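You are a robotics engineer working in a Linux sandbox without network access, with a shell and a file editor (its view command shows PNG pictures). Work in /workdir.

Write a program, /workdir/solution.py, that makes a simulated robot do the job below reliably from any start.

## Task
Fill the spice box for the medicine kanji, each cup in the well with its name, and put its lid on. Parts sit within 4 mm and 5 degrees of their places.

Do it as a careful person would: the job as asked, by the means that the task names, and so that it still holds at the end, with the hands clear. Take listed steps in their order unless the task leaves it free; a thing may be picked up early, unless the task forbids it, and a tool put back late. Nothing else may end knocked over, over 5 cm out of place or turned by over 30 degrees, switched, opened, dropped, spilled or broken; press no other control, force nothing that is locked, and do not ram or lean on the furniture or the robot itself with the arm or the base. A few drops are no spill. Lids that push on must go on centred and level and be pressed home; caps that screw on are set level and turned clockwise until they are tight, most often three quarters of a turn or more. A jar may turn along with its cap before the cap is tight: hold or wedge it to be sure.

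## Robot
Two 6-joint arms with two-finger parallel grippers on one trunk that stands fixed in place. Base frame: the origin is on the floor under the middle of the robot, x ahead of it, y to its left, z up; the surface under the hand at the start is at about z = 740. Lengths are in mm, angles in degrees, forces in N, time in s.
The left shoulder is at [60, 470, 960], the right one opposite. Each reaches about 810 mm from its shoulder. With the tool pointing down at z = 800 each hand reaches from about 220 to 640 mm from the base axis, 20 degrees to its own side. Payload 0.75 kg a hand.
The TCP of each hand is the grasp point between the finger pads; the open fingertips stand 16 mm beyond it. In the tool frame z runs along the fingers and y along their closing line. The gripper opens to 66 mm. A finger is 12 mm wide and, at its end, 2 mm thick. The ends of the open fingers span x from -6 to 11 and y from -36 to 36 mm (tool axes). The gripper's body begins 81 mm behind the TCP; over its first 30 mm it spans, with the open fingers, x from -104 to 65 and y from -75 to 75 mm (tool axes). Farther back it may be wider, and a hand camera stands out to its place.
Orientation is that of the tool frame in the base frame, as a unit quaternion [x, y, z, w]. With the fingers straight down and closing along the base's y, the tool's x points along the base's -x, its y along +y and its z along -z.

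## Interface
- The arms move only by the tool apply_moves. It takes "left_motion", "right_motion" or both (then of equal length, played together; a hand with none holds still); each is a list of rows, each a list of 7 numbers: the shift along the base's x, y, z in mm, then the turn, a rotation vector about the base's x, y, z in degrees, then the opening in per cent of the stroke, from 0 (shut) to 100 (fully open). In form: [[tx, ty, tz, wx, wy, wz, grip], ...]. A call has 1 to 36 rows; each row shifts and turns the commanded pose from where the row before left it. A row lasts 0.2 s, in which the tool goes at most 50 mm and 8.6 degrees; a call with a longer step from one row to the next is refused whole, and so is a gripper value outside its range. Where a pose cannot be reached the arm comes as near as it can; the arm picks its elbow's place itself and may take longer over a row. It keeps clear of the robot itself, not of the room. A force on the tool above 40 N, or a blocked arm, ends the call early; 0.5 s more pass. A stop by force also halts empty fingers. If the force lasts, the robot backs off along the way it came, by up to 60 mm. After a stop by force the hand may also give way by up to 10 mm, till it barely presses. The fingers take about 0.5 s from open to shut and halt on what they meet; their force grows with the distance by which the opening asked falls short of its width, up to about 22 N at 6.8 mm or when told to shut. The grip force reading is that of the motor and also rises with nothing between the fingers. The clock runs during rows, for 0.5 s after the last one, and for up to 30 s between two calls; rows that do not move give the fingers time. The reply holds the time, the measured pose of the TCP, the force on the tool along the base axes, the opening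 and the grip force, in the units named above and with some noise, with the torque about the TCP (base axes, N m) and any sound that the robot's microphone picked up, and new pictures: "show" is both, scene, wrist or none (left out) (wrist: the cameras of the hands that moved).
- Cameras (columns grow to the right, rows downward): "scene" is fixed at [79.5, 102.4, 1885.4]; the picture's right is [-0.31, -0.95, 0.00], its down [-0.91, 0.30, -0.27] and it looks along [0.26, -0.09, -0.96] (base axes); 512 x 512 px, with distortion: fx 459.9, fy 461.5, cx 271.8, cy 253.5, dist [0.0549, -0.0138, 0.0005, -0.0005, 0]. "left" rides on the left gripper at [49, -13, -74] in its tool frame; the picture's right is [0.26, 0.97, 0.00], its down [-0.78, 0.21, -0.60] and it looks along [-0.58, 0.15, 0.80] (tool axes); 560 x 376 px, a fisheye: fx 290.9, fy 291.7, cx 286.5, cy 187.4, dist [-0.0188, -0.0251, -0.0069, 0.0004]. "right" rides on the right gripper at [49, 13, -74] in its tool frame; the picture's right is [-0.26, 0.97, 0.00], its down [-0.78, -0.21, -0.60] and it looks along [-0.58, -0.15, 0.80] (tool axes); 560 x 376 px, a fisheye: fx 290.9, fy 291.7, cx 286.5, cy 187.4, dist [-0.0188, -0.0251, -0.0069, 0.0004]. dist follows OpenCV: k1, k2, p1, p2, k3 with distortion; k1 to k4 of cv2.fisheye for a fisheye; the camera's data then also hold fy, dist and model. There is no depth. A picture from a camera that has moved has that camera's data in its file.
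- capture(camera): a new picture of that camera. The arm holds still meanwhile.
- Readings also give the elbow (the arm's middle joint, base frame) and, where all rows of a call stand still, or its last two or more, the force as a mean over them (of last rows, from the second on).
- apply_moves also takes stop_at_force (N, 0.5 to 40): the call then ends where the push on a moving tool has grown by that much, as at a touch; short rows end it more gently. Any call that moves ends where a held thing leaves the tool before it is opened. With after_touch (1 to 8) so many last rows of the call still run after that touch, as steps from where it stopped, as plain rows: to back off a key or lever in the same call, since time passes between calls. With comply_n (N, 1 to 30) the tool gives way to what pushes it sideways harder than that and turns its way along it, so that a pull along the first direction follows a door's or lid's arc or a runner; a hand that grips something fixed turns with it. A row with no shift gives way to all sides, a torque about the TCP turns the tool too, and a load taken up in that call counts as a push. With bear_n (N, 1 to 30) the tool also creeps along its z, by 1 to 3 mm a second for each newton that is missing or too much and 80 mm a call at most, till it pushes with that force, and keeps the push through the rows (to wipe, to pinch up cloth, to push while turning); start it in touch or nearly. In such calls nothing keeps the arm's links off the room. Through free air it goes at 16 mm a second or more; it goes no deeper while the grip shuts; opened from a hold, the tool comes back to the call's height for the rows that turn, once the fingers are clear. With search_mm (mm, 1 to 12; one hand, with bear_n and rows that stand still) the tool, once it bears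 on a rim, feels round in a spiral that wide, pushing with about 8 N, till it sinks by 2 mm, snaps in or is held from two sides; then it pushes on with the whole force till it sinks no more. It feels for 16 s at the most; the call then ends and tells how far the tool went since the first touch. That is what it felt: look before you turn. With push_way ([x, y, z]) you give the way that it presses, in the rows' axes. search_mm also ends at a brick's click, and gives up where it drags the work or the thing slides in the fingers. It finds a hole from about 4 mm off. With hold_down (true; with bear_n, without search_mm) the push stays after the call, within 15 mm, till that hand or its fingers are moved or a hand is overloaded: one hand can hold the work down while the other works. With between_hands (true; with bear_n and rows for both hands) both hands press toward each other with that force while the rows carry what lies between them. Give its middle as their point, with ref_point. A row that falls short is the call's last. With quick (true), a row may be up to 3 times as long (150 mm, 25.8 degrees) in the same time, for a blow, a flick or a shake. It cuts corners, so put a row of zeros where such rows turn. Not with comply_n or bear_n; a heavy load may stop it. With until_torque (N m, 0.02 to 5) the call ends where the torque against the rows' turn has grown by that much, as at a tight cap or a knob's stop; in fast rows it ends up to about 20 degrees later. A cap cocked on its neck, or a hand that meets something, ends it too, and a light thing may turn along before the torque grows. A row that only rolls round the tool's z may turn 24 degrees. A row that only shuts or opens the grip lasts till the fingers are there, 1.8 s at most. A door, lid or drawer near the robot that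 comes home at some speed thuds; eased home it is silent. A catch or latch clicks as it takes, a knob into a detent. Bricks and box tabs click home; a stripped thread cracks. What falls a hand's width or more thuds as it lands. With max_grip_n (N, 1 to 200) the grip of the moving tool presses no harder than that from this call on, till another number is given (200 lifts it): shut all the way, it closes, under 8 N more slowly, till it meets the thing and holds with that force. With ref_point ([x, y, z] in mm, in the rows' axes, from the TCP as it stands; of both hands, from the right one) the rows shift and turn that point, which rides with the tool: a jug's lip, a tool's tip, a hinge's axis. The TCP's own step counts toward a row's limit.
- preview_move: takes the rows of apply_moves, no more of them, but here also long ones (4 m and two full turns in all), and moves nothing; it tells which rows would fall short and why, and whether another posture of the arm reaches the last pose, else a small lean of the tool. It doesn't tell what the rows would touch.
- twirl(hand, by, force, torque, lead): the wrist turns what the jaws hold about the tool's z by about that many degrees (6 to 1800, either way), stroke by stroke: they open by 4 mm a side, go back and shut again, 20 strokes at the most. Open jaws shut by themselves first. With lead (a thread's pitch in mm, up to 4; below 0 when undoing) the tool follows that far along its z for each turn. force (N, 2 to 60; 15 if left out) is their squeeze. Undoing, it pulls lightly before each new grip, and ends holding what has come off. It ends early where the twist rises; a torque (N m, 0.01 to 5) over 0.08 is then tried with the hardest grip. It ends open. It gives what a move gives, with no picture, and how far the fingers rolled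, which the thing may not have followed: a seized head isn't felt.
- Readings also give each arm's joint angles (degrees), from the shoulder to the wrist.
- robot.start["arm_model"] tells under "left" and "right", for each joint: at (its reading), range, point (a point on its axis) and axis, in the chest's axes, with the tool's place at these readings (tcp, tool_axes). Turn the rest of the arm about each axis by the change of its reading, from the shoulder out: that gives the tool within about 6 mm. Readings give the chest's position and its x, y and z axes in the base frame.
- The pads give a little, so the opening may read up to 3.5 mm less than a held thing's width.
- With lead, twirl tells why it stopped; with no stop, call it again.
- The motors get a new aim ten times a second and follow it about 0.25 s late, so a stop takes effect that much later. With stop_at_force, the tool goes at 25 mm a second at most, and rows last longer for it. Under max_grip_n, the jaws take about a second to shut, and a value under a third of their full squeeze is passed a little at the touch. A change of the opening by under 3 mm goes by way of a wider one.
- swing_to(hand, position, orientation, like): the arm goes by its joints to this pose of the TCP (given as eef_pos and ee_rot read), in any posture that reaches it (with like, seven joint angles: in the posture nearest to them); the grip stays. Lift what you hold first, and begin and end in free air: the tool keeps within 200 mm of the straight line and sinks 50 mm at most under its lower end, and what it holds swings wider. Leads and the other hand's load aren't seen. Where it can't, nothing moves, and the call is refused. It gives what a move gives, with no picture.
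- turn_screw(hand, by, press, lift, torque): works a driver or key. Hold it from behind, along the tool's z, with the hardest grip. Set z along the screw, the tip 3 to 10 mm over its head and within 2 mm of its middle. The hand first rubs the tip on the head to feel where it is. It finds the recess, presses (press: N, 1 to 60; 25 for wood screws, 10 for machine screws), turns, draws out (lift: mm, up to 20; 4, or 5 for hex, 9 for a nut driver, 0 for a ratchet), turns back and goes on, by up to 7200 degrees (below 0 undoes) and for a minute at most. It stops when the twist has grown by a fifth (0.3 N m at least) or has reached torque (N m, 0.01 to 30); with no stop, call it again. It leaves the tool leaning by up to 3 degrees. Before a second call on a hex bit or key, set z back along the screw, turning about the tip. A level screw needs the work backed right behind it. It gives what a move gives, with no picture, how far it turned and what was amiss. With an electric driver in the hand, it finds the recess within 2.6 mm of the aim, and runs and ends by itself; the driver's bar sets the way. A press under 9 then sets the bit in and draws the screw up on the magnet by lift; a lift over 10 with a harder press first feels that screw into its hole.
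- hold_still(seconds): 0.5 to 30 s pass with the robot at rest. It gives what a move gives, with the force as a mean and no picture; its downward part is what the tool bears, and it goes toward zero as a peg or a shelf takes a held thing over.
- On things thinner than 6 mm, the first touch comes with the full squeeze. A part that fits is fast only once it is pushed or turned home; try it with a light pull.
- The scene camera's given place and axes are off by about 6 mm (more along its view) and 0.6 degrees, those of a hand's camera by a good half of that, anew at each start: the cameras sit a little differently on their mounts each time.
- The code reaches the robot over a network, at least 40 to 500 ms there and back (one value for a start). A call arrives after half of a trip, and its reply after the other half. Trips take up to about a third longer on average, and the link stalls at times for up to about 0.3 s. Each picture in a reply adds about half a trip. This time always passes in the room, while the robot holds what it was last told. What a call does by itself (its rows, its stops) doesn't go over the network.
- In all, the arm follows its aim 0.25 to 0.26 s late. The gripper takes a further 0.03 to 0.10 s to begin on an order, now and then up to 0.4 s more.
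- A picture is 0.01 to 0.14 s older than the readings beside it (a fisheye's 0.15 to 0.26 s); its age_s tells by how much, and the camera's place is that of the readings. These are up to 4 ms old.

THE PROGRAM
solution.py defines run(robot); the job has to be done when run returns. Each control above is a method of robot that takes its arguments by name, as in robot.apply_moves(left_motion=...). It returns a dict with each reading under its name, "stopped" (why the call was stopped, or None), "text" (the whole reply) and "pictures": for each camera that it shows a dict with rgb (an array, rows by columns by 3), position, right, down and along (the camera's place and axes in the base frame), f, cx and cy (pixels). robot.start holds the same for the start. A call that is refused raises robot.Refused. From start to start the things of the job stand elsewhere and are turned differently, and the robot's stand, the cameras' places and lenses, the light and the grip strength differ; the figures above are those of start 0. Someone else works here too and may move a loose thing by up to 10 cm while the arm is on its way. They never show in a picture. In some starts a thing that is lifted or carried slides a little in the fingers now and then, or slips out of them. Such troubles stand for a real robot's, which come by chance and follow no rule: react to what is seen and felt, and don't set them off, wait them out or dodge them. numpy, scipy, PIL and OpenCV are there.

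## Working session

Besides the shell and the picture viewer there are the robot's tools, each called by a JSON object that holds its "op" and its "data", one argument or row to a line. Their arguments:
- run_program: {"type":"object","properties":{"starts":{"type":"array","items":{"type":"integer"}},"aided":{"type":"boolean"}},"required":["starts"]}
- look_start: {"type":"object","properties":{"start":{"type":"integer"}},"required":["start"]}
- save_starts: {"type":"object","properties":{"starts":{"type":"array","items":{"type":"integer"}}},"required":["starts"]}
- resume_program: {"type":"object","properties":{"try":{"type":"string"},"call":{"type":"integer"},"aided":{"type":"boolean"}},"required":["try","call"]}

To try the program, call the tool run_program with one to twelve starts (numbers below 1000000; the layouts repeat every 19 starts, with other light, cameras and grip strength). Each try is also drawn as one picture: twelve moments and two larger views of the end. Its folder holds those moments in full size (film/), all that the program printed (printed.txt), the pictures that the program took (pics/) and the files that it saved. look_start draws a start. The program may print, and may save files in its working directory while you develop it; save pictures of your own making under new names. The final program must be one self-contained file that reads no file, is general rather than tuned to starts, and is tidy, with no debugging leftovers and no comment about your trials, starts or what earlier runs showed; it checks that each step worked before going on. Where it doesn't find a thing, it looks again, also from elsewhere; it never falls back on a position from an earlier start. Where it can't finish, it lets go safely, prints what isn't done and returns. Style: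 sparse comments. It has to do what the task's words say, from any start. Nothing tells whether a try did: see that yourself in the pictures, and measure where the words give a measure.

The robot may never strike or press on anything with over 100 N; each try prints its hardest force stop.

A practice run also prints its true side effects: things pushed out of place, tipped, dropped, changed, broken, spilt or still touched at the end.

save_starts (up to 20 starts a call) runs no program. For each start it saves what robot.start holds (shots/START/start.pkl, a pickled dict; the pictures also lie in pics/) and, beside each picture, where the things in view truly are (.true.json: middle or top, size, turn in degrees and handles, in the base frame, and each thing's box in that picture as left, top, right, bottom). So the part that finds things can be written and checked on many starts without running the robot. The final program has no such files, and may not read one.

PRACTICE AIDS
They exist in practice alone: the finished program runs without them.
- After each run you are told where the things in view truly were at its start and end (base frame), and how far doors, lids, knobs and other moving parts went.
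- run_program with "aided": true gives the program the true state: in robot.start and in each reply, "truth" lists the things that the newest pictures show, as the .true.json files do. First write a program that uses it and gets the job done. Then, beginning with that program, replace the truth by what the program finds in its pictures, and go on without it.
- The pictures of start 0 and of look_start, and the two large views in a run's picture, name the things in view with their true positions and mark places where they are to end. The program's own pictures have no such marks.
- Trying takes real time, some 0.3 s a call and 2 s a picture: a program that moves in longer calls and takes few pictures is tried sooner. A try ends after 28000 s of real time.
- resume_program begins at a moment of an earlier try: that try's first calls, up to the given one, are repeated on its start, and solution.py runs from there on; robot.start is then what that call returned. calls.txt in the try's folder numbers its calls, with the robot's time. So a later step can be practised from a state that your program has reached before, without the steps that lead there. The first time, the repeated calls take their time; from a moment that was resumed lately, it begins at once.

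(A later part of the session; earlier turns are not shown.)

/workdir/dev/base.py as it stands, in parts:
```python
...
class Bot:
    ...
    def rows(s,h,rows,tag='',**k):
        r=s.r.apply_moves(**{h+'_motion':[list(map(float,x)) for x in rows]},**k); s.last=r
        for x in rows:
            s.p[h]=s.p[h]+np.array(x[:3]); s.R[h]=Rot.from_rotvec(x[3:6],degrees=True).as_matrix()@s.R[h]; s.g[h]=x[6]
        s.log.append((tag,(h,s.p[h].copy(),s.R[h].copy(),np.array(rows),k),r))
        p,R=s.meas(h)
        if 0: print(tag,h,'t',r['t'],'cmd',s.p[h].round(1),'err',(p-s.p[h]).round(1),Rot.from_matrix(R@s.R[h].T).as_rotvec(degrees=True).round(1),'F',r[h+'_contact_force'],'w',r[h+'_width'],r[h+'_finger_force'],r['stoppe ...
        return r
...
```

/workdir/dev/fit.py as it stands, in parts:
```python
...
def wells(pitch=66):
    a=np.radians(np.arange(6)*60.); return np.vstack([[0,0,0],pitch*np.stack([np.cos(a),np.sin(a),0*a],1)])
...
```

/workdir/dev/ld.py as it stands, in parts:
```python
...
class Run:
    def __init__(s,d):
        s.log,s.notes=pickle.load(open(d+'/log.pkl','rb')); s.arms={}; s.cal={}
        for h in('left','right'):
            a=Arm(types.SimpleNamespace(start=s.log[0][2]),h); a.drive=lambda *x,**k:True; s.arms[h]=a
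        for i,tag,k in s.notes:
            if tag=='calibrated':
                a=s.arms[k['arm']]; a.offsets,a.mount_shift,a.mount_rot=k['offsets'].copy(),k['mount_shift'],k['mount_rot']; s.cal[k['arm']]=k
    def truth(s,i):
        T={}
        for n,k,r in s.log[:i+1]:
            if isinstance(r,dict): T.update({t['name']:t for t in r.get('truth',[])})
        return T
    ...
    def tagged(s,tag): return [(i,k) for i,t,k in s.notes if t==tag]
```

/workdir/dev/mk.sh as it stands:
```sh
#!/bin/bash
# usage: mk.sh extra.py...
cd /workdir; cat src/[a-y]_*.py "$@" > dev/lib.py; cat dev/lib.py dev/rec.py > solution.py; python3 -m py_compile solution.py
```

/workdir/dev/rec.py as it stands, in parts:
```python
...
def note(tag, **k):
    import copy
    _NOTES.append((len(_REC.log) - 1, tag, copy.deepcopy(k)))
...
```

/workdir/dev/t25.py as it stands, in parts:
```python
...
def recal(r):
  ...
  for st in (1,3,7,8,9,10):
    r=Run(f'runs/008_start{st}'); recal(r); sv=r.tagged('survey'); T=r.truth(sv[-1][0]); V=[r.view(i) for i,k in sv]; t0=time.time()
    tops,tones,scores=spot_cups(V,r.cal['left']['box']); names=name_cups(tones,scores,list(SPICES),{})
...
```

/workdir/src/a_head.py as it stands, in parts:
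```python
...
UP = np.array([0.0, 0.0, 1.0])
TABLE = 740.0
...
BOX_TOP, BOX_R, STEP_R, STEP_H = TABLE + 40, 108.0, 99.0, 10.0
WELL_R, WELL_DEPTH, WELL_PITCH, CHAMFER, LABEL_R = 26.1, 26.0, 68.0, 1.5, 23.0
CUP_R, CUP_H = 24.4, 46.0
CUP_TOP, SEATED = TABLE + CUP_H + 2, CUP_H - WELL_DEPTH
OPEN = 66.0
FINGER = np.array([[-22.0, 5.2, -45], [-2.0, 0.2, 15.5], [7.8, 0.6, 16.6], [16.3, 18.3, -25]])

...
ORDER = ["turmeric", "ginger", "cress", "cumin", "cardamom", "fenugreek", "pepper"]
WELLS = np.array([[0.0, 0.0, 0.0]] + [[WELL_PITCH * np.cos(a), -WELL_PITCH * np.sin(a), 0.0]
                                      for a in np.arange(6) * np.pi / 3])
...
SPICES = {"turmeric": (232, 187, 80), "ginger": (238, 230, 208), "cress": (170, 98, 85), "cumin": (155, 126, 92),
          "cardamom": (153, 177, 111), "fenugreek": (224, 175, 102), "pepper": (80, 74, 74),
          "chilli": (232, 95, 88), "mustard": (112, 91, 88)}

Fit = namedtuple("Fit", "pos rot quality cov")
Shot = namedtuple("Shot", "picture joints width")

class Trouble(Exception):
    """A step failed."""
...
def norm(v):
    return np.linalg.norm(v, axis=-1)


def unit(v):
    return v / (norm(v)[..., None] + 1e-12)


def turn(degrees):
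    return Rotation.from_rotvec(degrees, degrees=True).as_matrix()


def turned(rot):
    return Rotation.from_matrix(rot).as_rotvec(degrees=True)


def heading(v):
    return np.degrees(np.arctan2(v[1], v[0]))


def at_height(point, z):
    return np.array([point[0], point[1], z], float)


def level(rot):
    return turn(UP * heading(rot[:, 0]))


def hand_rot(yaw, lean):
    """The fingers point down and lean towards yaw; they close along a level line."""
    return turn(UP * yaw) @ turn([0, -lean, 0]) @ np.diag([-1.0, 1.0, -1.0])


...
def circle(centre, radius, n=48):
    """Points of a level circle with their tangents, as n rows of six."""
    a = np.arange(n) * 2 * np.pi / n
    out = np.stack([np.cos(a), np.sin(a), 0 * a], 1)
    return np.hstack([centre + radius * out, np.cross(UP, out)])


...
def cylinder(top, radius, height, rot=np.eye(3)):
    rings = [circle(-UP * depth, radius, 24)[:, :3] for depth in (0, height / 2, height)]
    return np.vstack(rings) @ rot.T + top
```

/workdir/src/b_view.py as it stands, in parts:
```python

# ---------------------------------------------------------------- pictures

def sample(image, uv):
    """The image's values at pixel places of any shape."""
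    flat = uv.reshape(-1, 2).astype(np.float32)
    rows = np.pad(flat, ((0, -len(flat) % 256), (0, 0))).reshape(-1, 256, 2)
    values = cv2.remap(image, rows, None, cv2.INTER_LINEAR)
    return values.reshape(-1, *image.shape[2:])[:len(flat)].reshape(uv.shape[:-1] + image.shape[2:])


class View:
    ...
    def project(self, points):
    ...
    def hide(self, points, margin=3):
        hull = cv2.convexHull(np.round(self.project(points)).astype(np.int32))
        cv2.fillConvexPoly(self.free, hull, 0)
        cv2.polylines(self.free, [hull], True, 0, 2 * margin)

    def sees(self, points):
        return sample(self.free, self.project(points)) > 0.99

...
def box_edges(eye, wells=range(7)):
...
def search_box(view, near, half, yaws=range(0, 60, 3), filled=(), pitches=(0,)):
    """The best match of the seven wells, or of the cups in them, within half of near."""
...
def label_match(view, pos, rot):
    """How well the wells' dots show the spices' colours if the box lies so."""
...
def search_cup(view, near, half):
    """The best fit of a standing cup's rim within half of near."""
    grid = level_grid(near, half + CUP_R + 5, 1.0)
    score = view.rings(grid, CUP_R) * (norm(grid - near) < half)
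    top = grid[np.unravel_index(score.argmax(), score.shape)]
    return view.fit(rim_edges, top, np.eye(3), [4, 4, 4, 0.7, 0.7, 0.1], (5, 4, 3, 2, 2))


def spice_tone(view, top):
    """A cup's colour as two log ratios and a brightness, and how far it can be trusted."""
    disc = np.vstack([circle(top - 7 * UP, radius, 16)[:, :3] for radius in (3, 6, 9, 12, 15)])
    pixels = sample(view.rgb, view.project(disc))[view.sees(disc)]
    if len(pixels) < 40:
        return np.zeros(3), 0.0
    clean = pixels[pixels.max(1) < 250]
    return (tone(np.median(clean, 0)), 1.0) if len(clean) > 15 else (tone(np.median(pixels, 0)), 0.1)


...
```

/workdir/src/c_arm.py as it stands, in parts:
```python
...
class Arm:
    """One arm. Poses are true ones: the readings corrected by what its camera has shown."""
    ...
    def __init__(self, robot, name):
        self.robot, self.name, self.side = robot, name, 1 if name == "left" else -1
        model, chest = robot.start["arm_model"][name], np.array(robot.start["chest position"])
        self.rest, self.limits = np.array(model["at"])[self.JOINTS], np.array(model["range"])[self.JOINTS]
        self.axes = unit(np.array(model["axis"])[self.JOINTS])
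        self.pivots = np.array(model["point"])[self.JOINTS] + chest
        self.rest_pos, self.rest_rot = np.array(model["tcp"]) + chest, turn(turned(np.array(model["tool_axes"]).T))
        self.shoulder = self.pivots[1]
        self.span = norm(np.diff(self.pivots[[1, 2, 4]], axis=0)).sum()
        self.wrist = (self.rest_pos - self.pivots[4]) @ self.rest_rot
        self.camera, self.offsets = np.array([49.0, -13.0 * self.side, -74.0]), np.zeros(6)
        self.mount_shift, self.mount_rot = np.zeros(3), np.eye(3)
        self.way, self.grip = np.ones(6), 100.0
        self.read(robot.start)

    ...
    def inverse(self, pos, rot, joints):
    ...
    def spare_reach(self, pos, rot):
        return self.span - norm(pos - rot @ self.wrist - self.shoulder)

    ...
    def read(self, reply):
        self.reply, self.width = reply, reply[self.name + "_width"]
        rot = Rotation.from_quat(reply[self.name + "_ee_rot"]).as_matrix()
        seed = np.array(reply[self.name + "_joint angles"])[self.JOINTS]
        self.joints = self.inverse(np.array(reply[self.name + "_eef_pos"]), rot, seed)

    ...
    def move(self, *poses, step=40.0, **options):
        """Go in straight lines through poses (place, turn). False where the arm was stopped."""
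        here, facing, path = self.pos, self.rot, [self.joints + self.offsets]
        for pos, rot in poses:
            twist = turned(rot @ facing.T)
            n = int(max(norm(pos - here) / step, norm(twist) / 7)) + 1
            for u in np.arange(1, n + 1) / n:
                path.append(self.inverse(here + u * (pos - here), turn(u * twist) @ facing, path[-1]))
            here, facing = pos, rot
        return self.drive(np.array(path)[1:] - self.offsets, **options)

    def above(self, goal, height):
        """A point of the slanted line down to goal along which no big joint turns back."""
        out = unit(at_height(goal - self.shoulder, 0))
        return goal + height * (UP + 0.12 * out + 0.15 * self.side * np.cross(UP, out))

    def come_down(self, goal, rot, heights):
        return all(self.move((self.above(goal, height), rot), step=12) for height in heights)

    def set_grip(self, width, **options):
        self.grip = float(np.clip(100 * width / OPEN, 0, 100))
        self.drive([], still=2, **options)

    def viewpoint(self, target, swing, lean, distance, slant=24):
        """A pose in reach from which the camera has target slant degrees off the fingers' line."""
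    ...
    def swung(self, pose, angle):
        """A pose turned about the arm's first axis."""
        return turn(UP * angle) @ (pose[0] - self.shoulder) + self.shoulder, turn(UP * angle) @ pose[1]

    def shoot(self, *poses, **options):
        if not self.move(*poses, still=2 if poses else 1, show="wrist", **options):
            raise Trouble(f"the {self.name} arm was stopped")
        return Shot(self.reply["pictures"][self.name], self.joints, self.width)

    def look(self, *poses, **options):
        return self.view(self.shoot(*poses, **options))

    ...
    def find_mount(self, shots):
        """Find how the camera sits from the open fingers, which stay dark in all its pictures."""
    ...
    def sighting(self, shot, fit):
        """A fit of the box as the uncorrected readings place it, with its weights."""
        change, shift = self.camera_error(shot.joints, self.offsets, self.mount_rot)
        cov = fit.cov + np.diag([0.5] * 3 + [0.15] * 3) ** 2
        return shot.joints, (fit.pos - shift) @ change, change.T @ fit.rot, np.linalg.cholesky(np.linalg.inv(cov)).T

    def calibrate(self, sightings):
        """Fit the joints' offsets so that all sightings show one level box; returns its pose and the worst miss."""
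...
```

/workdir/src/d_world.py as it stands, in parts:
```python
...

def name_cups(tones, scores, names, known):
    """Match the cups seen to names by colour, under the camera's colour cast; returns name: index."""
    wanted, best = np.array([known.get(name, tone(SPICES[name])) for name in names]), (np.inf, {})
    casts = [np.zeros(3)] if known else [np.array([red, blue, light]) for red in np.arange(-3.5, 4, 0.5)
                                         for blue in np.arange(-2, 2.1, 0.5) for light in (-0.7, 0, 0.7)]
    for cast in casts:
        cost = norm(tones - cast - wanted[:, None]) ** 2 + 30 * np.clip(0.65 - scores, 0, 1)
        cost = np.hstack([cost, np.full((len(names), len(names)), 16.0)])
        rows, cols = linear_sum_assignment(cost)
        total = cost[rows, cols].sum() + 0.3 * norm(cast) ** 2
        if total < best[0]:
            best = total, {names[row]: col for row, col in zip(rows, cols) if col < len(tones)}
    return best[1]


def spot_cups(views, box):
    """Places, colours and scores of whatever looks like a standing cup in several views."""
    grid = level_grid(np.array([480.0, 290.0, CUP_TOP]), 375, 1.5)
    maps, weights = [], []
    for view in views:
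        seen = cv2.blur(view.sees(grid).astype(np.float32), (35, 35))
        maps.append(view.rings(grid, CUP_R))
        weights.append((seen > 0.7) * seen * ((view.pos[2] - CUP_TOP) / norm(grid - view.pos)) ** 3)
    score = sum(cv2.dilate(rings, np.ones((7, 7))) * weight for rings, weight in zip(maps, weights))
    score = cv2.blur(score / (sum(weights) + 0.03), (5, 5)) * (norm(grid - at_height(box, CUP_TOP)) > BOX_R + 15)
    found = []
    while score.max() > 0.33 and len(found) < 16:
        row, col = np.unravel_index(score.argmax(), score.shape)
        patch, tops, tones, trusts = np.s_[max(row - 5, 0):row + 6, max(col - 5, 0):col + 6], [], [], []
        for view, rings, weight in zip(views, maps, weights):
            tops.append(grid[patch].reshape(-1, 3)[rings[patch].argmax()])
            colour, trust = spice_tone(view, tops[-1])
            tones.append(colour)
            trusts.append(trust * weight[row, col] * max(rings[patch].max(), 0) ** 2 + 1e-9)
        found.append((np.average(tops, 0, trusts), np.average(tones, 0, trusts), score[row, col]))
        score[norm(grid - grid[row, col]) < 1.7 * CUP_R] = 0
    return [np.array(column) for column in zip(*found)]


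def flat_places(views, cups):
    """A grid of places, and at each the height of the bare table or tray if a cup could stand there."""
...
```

View /workdir/v/a.png

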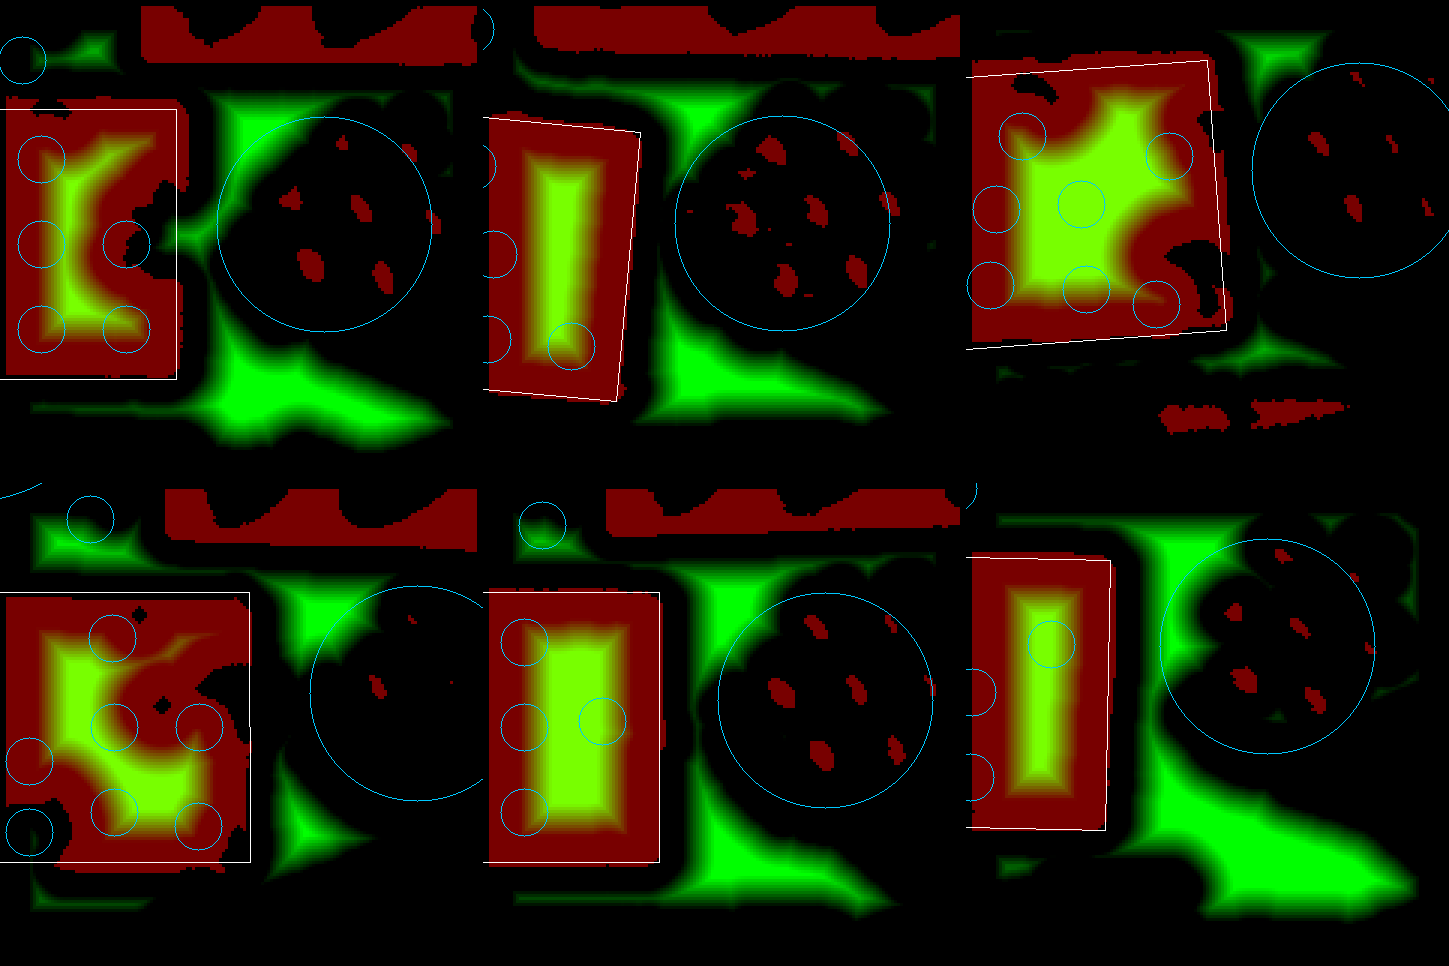

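```bash
cd /workdir; python3 - <<'E'
s=open('src/b_view.py').read()
a=s.index("def spice_tone")
s=s[:a]+'''def spice_costs(view, top):
    """How badly a cup's colour fits each spice under each colour cast; None where it is hidden."""
    disc = np.vstack([circle(top - 7 * UP, radius, 16)[:, :3] for radius in (3, 6, 9, 12)])
    pixels = sample(view.rgb, view.project(disc))[view.sees(disc)]
    if len(pixels) < 30:
        return None
    gains = np.arange(-0.6, 0.7, 0.04)
    wanted = np.log(list(SPICES.values())) + CASTS[:, None] + gains[:, None, None, None]
    red, green, blue = np.moveaxis(np.minimum(wanted, np.log(254)) - np.log(np.median(pixels, 0) + 1), -1, 0)
    costs = ((red - green) / 0.035) ** 2 + ((blue - green) / 0.07) ** 2 + (green / 0.04) ** 2
    return np.minimum((costs + (gains[:, None, None] / 0.2) ** 2).min(0), 40)
'''
open('src/b_view.py','w').write(s)
s=open('src/a_head.py').read()
s=s.replace('''
Fit = named''','''CASTS = np.array([[red, 0, blue] for red in np.arange(-7, 8) * 0.02 for blue in np.arange(-5, 6) * 0.035])

Fit = named''')
open('src/a_head.py','w').write(s)
s=open('src/d_world.py').read()
a=s.index("def name_cups"); b=s.index("def spot_cups")
s=s[:a]+'''def name_cups(costs, scores, names, cast_costs):
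    """Match the cups seen to names by colour. Returns name: index, and how badly each colour cast fits."""
    columns, totals, matches = [list(SPICES).index(name) for name in names], [], []
    for cast in range(len(CASTS)):
        cost = costs[:, cast, columns].T + 30 * np.clip(0.65 - scores, 0, 1)
        cost = np.hstack([cost, np.full((len(names), len(names)), 16.0)])
        rows, cols = linear_sum_assignment(cost)
        totals.append(cast_costs[cast] + cost[rows, cols].sum())
        matches.append({names[row]: col for row, col in zip(rows, cols) if col < len(scores)})
    return matches[np.argmin(totals)], np.array(totals) - min(totals)


'''+s[b:]
s=s.replace('''        patch, tops, tones, trusts = np.s_[max(row - 5, 0):row + 6, max(col - 5, 0):col + 6], [], [], []
        for view, rings, weight in zip(views, maps, weights):
            tops.append(grid[patch].reshape(-1, 3)[rings[patch].argmax()])
            colour, trust = spice_tone(view, tops[-1])
            tones.append(colour)
            trusts.append(trust * weight[row, col] * max(rings[patch].max(), 0) ** 2 + 1e-9)
        found.append((np.average(tops, 0, trusts), np.average(tones, 0, trusts), score[row, col]))
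''','''        patch, seen = np.s_[max(row - 5, 0):row + 6, max(col - 5, 0):col + 6], []
        for view, rings, weight in zip(views, maps, weights):
            top = grid[patch].reshape(-1, 3)[rings[patch].argmax()]
            trust, costs = weight[row, col] * max(rings[patch].max(), 0) ** 2, spice_costs(view, top)
            if trust > 0 and costs is not None:
                seen.append((top, costs, trust))
        if seen:
            tops, costs, trusts = zip(*seen)
            found.append((np.average(tops, 0, trusts), np.average(costs, 0, trusts), score[row, col]))
''').replace("    return [np.array(column) for column in zip(*found)]","    return found").replace("Places, colours and scores of","Place, colour costs and score of")
open('src/d_world.py','w').write(s)
s=open('src/c_arm.py').read()
s=s.replace('''        self.way, self.grip = np.ones(6), 100.0
''','''        self.way, self.grip, self.parked = np.ones(6), 100.0, False
        self.cast_costs = norm(CASTS / 0.07) ** 2
''')
s=s.replace('''    def above(self, goal, height):''','''    def route(self, pos, rot):
        """Poses that lead to this one over the things on the table, and in front of the tall ones behind."""
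        start, end = (at_height(point, max(point[2], CLEAR)) for point in (self.pos, pos))
        poses = [(start, self.rot), (end, rot), (pos, rot)]
        if abs(start[1] - end[1]) > 100:
            poses[1:1] = [(np.r_[FRONT, point[1:]], facing) for point, facing in poses[:2] if point[0] > FRONT]
        return poses

    def reaches(self, pos, rot):
        joints = self.inverse(pos, rot, np.array([self.side * -self.bearing(pos), 30, 80, 0, 60, 0]))
        return self.spare_reach(at_height(pos, CLEAR), rot) > 12 and joints[4] > 24

    def above(self, goal, height):''')
s=s.replace('''            twist = turned(rot @ facing.T)
            n = int(max(norm(pos - here) / step, norm(twist) / 7)) + 1
''','''            twist = turned(rot @ facing.T)
            n = int(np.ceil(max(norm(pos - here) / step, norm(twist) / 7) - 1e-6))
''')
open('src/c_arm.py','w').write(s)
s=open('src/a_head.py').read()
s=s.replace("OPEN = 66.0\n","OPEN, CLEAR, FRONT = 66.0, TABLE + 128, 540.0\n")
open('src/a_head.py','w').write(s)
E
cat > src/e_job.py <<'E'

# ---------------------------------------------------------------- the job

PINCH = np.array([2.5, 0.0, 9.0])
PINCH_DEPTH = 7.5


class Job:
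    def __init__(self, robot):
        self.left, self.right = self.arms = Arm(robot, "left"), Arm(robot, "right")
        self.box, self.box_rot = np.array([420.0, -80.0, BOX_TOP]), np.eye(3)
        self.cups, self.filled, self.flat = {}, [], None

    def use(self, arm):
        """Get the other arm out of this one's way."""
        for other in self.arms:
            if other is not arm and not other.parked:
                other.move(*other.route(np.array([320.0, 380.0 * other.side, 980.0]), hand_rot(-20 * other.side, 0)))
                other.parked = True
        arm.parked = False

    def well(self, index):
        return self.box + self.box_rot @ WELLS[index]

    # The box, and the arms' calibration on it

    def glimpse_box(self, arm):
        for swing in (0, -22, 22):
            view = arm.look(*arm.route(*arm.swung(arm.viewpoint(self.box, 0, -5, 320), swing)))
            score, pos, _ = search_box(view, self.box, 200, pitches=(-4, -2, 0, 2, 4))
            note('glimpse', arm=arm.name, score=score, pos=pos)
            if score > 0.45:
                return at_height(pos, BOX_TOP), Shot(arm.reply["pictures"][arm.name], arm.joints, arm.width)
        raise Trouble("the box was not found")

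    def study_box(self, arm):
        """Calibrate an arm on several pictures of the box. Returns the box's pose and the views."""
        self.use(arm)
        for _ in range(3):
            near, first = self.glimpse_box(arm)
            middle = arm.viewpoint(near, 0, 5, 270, 17)
            poses = [arm.swung(middle, 12), arm.viewpoint(near, 30, 5, 230), arm.viewpoint(near, 0, 25, 210),
                     arm.viewpoint(near, -30, 10, 230), arm.swung(middle, -12)]
            shots, sightings = [first], []
            for pose in poses:
                shots.append(arm.shoot(*arm.route(*pose)))
                note('cal', arm=arm.name)
            if not arm.find_mount(shots):
                continue
            for shot in shots:
                view = arm.view(shot)
                _, pos, rot = search_box(view, near, 30, pitches=(0,) if sightings else (-4, -2, 0, 2, 4))
                fit = view.fit(box_edges, pos, rot, [15] * 3 + [6] * 3, (10, 8, 6, 4, 3, 2, 2), 100)
                print('cal', arm.name, round(fit.quality, 2), fit.pos)
                if fit.quality > 0.6:
                    sightings.append(arm.sighting(shot, fit))
                    near, rot, worst = arm.calibrate(sightings)
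                    found = near, rot
            if len(sightings) >= 5:
                print('cal', arm.offsets, worst, arm.mount_shift)
            if len(sightings) >= 5 and worst < 5:
                return *found, shots
            arm.offsets = np.zeros(6)
        raise Trouble(f"the {arm.name} arm could not be calibrated on the box")

    def set_up(self):
        """Calibrate both arms, bring them into one frame, and read which well is which."""
        self.box, rot, right_shots = self.study_box(self.right)
        seen, _, left_shots = self.study_box(self.left)
        sweeps = np.radians([np.cross(UP, self.box - self.right.shoulder), -np.cross(UP, seen - self.left.shoulder)])
        angles = np.linalg.solve(sweeps[:, :2].T, (seen - self.box)[:2])
        for arm, angle in zip((self.right, self.left), angles):
            arm.offsets[0] += angle * arm.axes[0, 2]
        self.box, rot = self.right.swung((self.box, rot), angles[0])
        matches = np.zeros(6)
        self.table_views = [self.right.view(shot) for shot in right_shots]
        for view in self.table_views + [self.left.view(shot) for shot in left_shots]:
            fit = view.fit(box_edges, self.box, rot, [5] * 3 + [2] * 3, least=100)
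            if fit.quality > 0.6:
                matches += [label_match(view, fit.pos, fit.rot @ turn(UP * 60 * k)) for k in range(6)]
        self.box_rot = rot @ turn(UP * 60 * matches.argmax())
        print('box', self.box, heading(self.box_rot[:, 0]), angles, matches)
        for arm in self.arms:
            note('calibrated', arm=arm.name, offsets=arm.offsets, mount_shift=arm.mount_shift, mount_rot=arm.mount_rot,
                 box=self.box, yaw=heading(self.box_rot[:, 0]))

    def track_box(self, view):
        """Correct the box's pose from its empty wells."""
        for index in self.filled:
            view.hide(cylinder(self.well(index) + SEATED * UP, CUP_R + 2, SEATED))
        empty = [index for index in range(7) if index not in self.filled]
        fit = view.fit(lambda eye: box_edges(eye, empty), at_height(self.box, BOX_TOP), level(self.box_rot),
                       [4, 4, 2.5, 0.5, 0.5, 1], (12, 8, 5, 3, 2, 2))
        print('  box q %.2f' % fit.quality, fit.pos - self.box, turned(fit.rot @ level(self.box_rot).T), np.sqrt(np.diag(fit.cov)))
        note('box', fit=tuple(fit), filled=self.filled)
        if fit.quality > 0.5:
            self.box, self.box_rot = fit.pos, fit.rot
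        return fit.quality > 0.5

    # The cups

    def survey(self):
        arm, views = self.left, []
        self.use(arm)
        for bearing, radius in ((-42, 470), (-15, 470), (5, 290), (-25, 270), (-55, 290)):
            pos = at_height(arm.shoulder + turn(UP * bearing) @ [radius, 0, 0], TABLE + 250)
            views.append(arm.look(*arm.route(pos, hand_rot(bearing, -12))))
            note('survey', arm=arm.name)
        tops, costs, scores = map(np.array, zip(*spot_cups(views, self.box)))
        names = [name for name in SPICES if name not in ORDER[:len(self.filled)]]
        match, arm.cast_costs = name_cups(costs, scores, names, arm.cast_costs)
        self.cups = {name: tops[index] for name, index in match.items()}
        print('cups', {name: (tops[index][:2].round().tolist(), round(float(scores[index]), 2)) for name, index in match.items()})
        self.flat = flat_places(views + self.table_views, self.cups.values())

    def facing(self, arm, point, lean, others):
        """The hand's turn at a cup's place that leaves the fingers most room; None if it is out of reach."""
        best = np.inf, None
        for swing in range(-40, 41, 5):
            rot = hand_rot(arm.bearing(point) + swing, lean)
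            if arm.reaches(point, rot):
                gaps = [norm((point + side * 42 * rot[:, 1] - other)[:2]) - CUP_R for other in others for side in (1, -1)]
                cost = np.clip(16 - np.array(gaps), 0, None).sum() + (swing / 15) ** 2
                best = min(best, (cost, rot), key=lambda option: option[0])
        return best[1]

    def plan(self, name, goal, arms):
        """An arm that can take this cup to goal at one lean, and the hand's turn at both ends."""
        others = [top for other, top in self.cups.items() if other != name] + [self.well(i) for i in self.filled]
        for lean in (12, 15, 8, 18, 4, 21, 0, 24, 27):
            for arm in arms:
                rots = [self.facing(arm, at_height(point, CUP_TOP), lean, others) for point in (self.cups[name], goal)]
                if all(rot is not None for rot in rots):
                    print('  plan', arm.name, lean)
                    return arm, *rots
        return None

    def relay_place(self, name):
        """A free flat place that both arms reach."""
        places, room = self.flat
        margin = np.minimum(room - 4, norm((places - self.box)[:, :2]) - BOX_R - CUP_R - 15)
        for other, top in self.cups.items():
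            if other != name:
                margin = np.minimum(margin, norm((places - top)[:, :2]) - 2 * CUP_R - 17)
        far = np.max([norm((places - arm.shoulder)[:, :2]) for arm in self.arms], 0)
        merit = np.minimum(margin, 15) - 0.1 * np.maximum(far - 590, 0) - 1000 * ((margin < 0) | (far > 665))
        if merit.max() < -100:
            raise Trouble("there is no free place to hand a cup over")
        return places[merit.argmax()]

    def see_cup(self, arm, name, view, half):
        fit = search_cup(view, self.cups[name], half)
        costs = spice_costs(view, fit.pos)
        costs = None if costs is None else (costs + arm.cast_costs[:, None]).min(0)
        print('  cup q %.2f' % fit.quality, fit.pos - self.cups[name], fit.pos[2].round(1), turned(fit.rot), None if costs is None else (costs[list(SPICES).index(name)].round(1), costs.min().round(1)))
        note('cup', arm=arm.name, name=name, fit=tuple(fit))
        if fit.quality < 0.5 or abs(fit.pos[2] - CUP_TOP) > 12 or costs is None \
                or costs[list(SPICES).index(name)] > min(costs.min() + 5, 25):
            del self.cups[name]
            raise Trouble(f"the {name} cup is not where it was")
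        self.cups[name] = fit.pos
        return fit.pos

    def pick(self, arm, name, rot):
        """Take a cup by its top; returns its pose in the hand."""
        self.use(arm)
        pos = self.cups[name] - rot @ (arm.camera + 145 * turn([0, -24, 0])[:, 2])
        top = self.see_cup(arm, name, arm.look(*arm.route(pos, rot)), 30)
        goal = top - PINCH_DEPTH * UP - rot @ PINCH
        top = self.see_cup(arm, name, arm.look((arm.above(goal, 45), rot), (arm.above(goal, 27), rot), step=20), 8)
        goal = top - PINCH_DEPTH * UP - rot @ PINCH
        arm.come_down(goal, rot, (17, 6, 0))
        print('  grasp', arm.pos - goal)
        if norm(arm.pos - goal) > 4:
            raise Trouble(f"the hand did not get round the {name} cup")
        arm.set_grip(0)
        note('grasped', arm=arm.name, name=name, top=top)
        print('  width', arm.width, arm.pos - goal)
        if not 42 < arm.width < 53:
            raise Trouble(f"the {name} cup was not gripped")
        del self.cups[name]
        return (top - arm.pos) @ arm.rot * [1, 0, 1], arm.rot.T

    def see_held(self, arm, view, held):
        fit = view.fit(rim_edges, arm.pos + arm.rot @ held[0], arm.rot @ held[1], [2, 2, 4, 2, 2, 0.1], (12, 8, 5, 3, 2, 2))
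        now = (fit.pos - arm.pos) @ arm.rot, arm.rot.T @ fit.rot
        print('  held q %.2f' % fit.quality, now[0], now[0] - held[0], turned(now[1] @ held[1].T), arm.width)
        note('held', arm=arm.name, fit=tuple(fit), before=held)
        held = (now[0], held[1]) if fit.quality > 0.5 else held
        view.hide(cylinder(arm.pos + arm.rot @ held[0], CUP_R + 1, CUP_H, arm.rot @ held[1]))
        return held

    def let_go(self, arm):
        arm.set_grip(2 * CUP_R + 8)
        arm.move((arm.pos + 30 * UP, arm.rot), step=10, still=0)
        arm.grip = 100.0

    def set_down(self, arm, name, held, place, rot):
        goal = place - rot @ (held[0] - held[1] @ UP * CUP_H)
        arm.move(*arm.route(arm.above(goal, 25), rot))
        arm.come_down(goal, rot, (8,))
        arm.move((goal - 5 * UP, rot), step=4)
        print('  set down', arm.pos - goal)
        self.cups[name] = at_height(arm.pos + arm.rot @ held[0], place[2] + CUP_H)
        self.let_go(arm)

    def insert(self, arm, index, held, rot):
        def hand_at(depth):
            return self.well(index) - depth * UP - rot @ (held[0] - held[1] @ UP * CUP_H)

        aside = at_height(hand_at(0), CLEAR) - unit(at_height(rot[:, 2] - rot[:, 0], 0)) * (110 * norm(rot[:2, 2]) + 5)
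        view = arm.look(*arm.route(*arm.swung((aside, rot), 7.5 * arm.side)))
        held = self.see_held(arm, view, held)
        self.track_box(view)
        view = arm.look((arm.above(hand_at(-3), 40), rot), (arm.above(hand_at(-3), 24), rot), step=20)
        held = self.see_held(arm, view, held)
        note('hover', arm=arm.name, index=index, box=self.box, rot=self.box_rot)
        for height in (13, 5, 0):
            arm.come_down(hand_at(-3), rot, [height])
        print('  entry', (arm.pos - hand_at(-3)) @ turn(UP * arm.bearing(arm.pos)), turned(arm.rot @ rot.T))
        note('entry', arm=arm.name, index=index)
        for depth in (10, WELL_DEPTH + 4):
            arm.move((hand_at(depth), rot), step=4)
            print('  depth', depth, (arm.pos - hand_at(depth)) @ turn(UP * arm.bearing(arm.pos)), arm.reply[arm.name + '_contact_force'])
        self.let_go(arm)
        view = arm.look(*arm.route(*arm.viewpoint(self.well(index), 0, 5, 190)))
        fit = search_cup(view, self.well(index) + SEATED * UP, 10)
        print('  seated q %.2f' % fit.quality, fit.pos - self.well(index), turned(fit.rot))
        note('seated', arm=arm.name, index=index, fit=tuple(fit))
        self.filled.append(index)
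        self.track_box(view)

    def fill(self, index):
        name = ORDER[index]
        for _ in range(5):
            try:
                print(name)
                if name not in self.cups:
                    self.survey()
                plan = self.plan(name, self.well(index), self.arms)
                if plan:
                    arm, start, end = plan
                    return self.insert(arm, index, self.pick(arm, name, start), end)
                place = self.relay_place(name)
                print('  relay', place)
                arm, start, end = self.plan(name, place, self.arms)
                self.set_down(arm, name, self.pick(arm, name, start), place, end)
            except Trouble as trouble:
                print(trouble)
        raise Trouble(f"the {name} cup is not in its well")


def run(robot):
    np.set_printoptions(precision=1, suppress=True, linewidth=200)
    job = Job(robot)
    job.set_up()
    for index in range(7):
        job.fill(index)
    job.use(job.right)
    print('done\n')
E
dev/mk.sh; cat > dev/t26.py <<'E'
from ld import *; from t25 import recal
for st in (1,8,10):
    r=Run(f'runs/008_start{st}'); recal(r); sv=r.tagged('survey'); T=r.truth(sv[-1][0]); V=[r.view(i) for i,k in sv]; t0=time.time()
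    tops,costs,scores=map(np.array,zip(*spot_cups(V,r.cal['left']['box']))); names,cc=name_cups(costs,scores,list(SPICES),r.arms['left'].cast_costs)
    print(st,' '.join('%s %.2f/%.1f(%d,%d)'%(n[:3],scores[i],costs[i,cc.argmin(),list(SPICES).index(n)],*(tops[i]-T[n+' cup']['centre'])[:2]) for n,i in names.items()),CASTS[cc.argmin()],'%.1fs'%(time.time()-t0))
for h in ('left','right'):
    a=r.arms[h]; p=np.array([400,0,800.]); print(a.axes[0],a.inverse(p,hand_rot(a.bearing(p),10),a.joints),a.bearing(p),a.inverse(p,hand_rot(a.bearing(p),10),np.array([a.side * -a.bearing(p), 30, 80, 0, 60, 0])))
E
python3 dev/t26.py
```

```text
1 tur 0.89/7.9(5,-4) gin 0.69/1.1(6,-3) cre 0.86/1.7(6,-5) cum 0.78/1.2(7,-3) car 0.88/0.6(5,-8) fen 0.52/5.6(2,-7) pep 0.84/0.8(8,-7) chi 0.93/2.1(7,-4) mus 0.84/2.4(7,-4) [0.02 0.   0.04] 0.9s
8 tur 0.79/6.4(-7,2) gin 0.66/1.0(-5,7) cre 0.74/1.0(-10,5) cum 0.67/0.3(-8,3) car 0.88/0.1(-7,3) fen 0.87/0.6(-6,5) pep 0.80/0.4(-8,5) chi 0.94/3.7(-5,4) mus 0.82/0.2(-6,2) [ 0.06  0.   -0.04] 0.8s
10 tur 0.69/2.3(-1,-4) gin 0.74/0.6(0,-3) cre 0.88/0.4(1,-2) cum 0.58/0.6(-2,-2) car 0.85/1.1(0,-3) fen 0.87/0.4(0,-2) pep 0.86/0.9(0,-2) chi 0.87/2.0(0,-2) mus 0.84/0.3(0,-3) [ 0.08  0.   -0.04] 0.8s
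[ 0.  0. -1.] [54.12 49.65 62.29 -0.   58.11 -0.05] -54.12586624187363 [54.12 49.65 62.29 -0.   58.11 -0.05]
[0. 0. 1.] [54.12 49.65 62.32 -0.01 58.08 -0.04] 54.12586624187363 [54.12 49.65 62.32 -0.01 58.08 -0.04]
```

```bash
cd /workdir; ls; ls src dev runs | head -120; wc -l src/*.py; cat dev/mk.sh; cat dev/rec.py; cat dev/ld.py
```

```text
__pycache__
dev
pics
runs
shots
solution.py
src
start0
v
dev:
__pycache__
base.py
cam.py
col.pkl
fit.py
kin.py
ld.py
lib.py
mk.sh
mont.py
rec.py
t1.py
t10.py
t11.py
t12.py
t13.py
t14.py
t15.py
t16.py
t17.py
t18.py
t19.py
t2.py
t20.py
t21.py
t22.py
t23.py
t24.py
t25.py
t26.py
t3.py
t4.py
t5.py
t6.py
t7.py
t8.py
t9.py
x0.py
x1.py
x2.py
x3.py

runs:
002_start2
003_start2
004_start12
004_start4
004_start6
005_start6
006_start0
006_start5
007_start5
008_start1
008_start10
008_start3
008_start7
008_start8
008_start9

src:
a_head.py
b_view.py
c_arm.py
d_world.py
e_job.py
   94 src/a_head.py
  203 src/b_view.py
  200 src/c_arm.py
   62 src/d_world.py
  260 src/e_job.py
  819 total
#!/bin/bash
# usage: mk.sh extra.py...
cd /workdir; cat src/[a-y]_*.py "$@" > dev/lib.py; cat dev/lib.py dev/rec.py > solution.py; python3 -m py_compile solution.py


class _Rec:
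    def __init__(s, robot):
        s._r = robot; s.start = robot.start; s.Refused = robot.Refused; s.log = [('start', {}, robot.start)]
    def __getattr__(s, n):
        f = getattr(s._r, n)
        def g(**k):
            r = f(**k); s.log.append((n, k, r)); return r
        return g
_run = run
_NOTES = []
def note(tag, **k):
    import copy
    _NOTES.append((len(_REC.log) - 1, tag, copy.deepcopy(k)))
def run(robot):
    import pickle, sys, traceback
    global _REC
    _REC = _Rec(robot); out = sys.stdout; sys.stdout = open('out.txt', 'w')
    try: _run(_REC)
    except Exception: traceback.print_exc(file=out); traceback.print_exc(file=sys.stdout)
    finally:
        sys.stdout.close(); sys.stdout = out
        pickle.dump((_REC.log, _NOTES), open('log.pkl', 'wb'))
        print(''.join(open('out.txt').readlines()[-2:])[-300:])
import sys; sys.path.insert(0,'/workdir/dev')
from lib import *; from mont import mont; import pickle,types,time
np.set_printoptions(precision=2,suppress=True,linewidth=200)
def bgr(v):
    im=v.rgb if hasattr(v,'rgb') else v['rgb']
    return np.ascontiguousarray(im[...,::-1]).astype(np.uint8)
def flip(im): return np.ascontiguousarray(im[::-1,::-1])
def draw(im,v,P,col=(0,255,0),s=1):
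    for u in v.project(P[:,:3]): cv2.circle(im,tuple(np.round(((u+0.5)*s-0.5)*16).astype(int).tolist()),10,col,-1,cv2.LINE_AA,4)
class Run:
    def __init__(s,d):
        s.log,s.notes=pickle.load(open(d+'/log.pkl','rb')); s.arms={}; s.cal={}
        for h in('left','right'):
            a=Arm(types.SimpleNamespace(start=s.log[0][2]),h); a.drive=lambda *x,**k:True; s.arms[h]=a
        for i,tag,k in s.notes:
            if tag=='calibrated':
                a=s.arms[k['arm']]; a.offsets,a.mount_shift,a.mount_rot=k['offsets'].copy(),k['mount_shift'],k['mount_rot']; s.cal[k['arm']]=k
    def truth(s,i):
        T={}
        for n,k,r in s.log[:i+1]:
            if isinstance(r,dict): T.update({t['name']:t for t in r.get('truth',[])})
        return T
    def untwist(s):
        b=np.array(s.truth(3)['spice box']['centre'])
        for h,k in s.cal.items():
            a=s.arms[h]; d=a.bearing(b)-a.bearing(k['box']); a.offsets[0]+=d*a.axes[0][2]
            k['box']=turn(UP*d)@(k['box']-a.shoulder)+a.shoulder; k['yaw']+=d
    def view(s,i,h=None):
        r=s.log[i][2]; h=h or [c for c in r['pictures'] if c!='scene'][0]; return s.arms[h].view(s.shot(i,h))
    def shot(s,i,h):
        r=s.log[i][2]; a=s.arms[h]; a.read(r); return Shot(r['pictures'][h],a.joints,a.width)
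    def tagged(s,tag): return [(i,k) for i,t,k in s.notes if t==tag]
```

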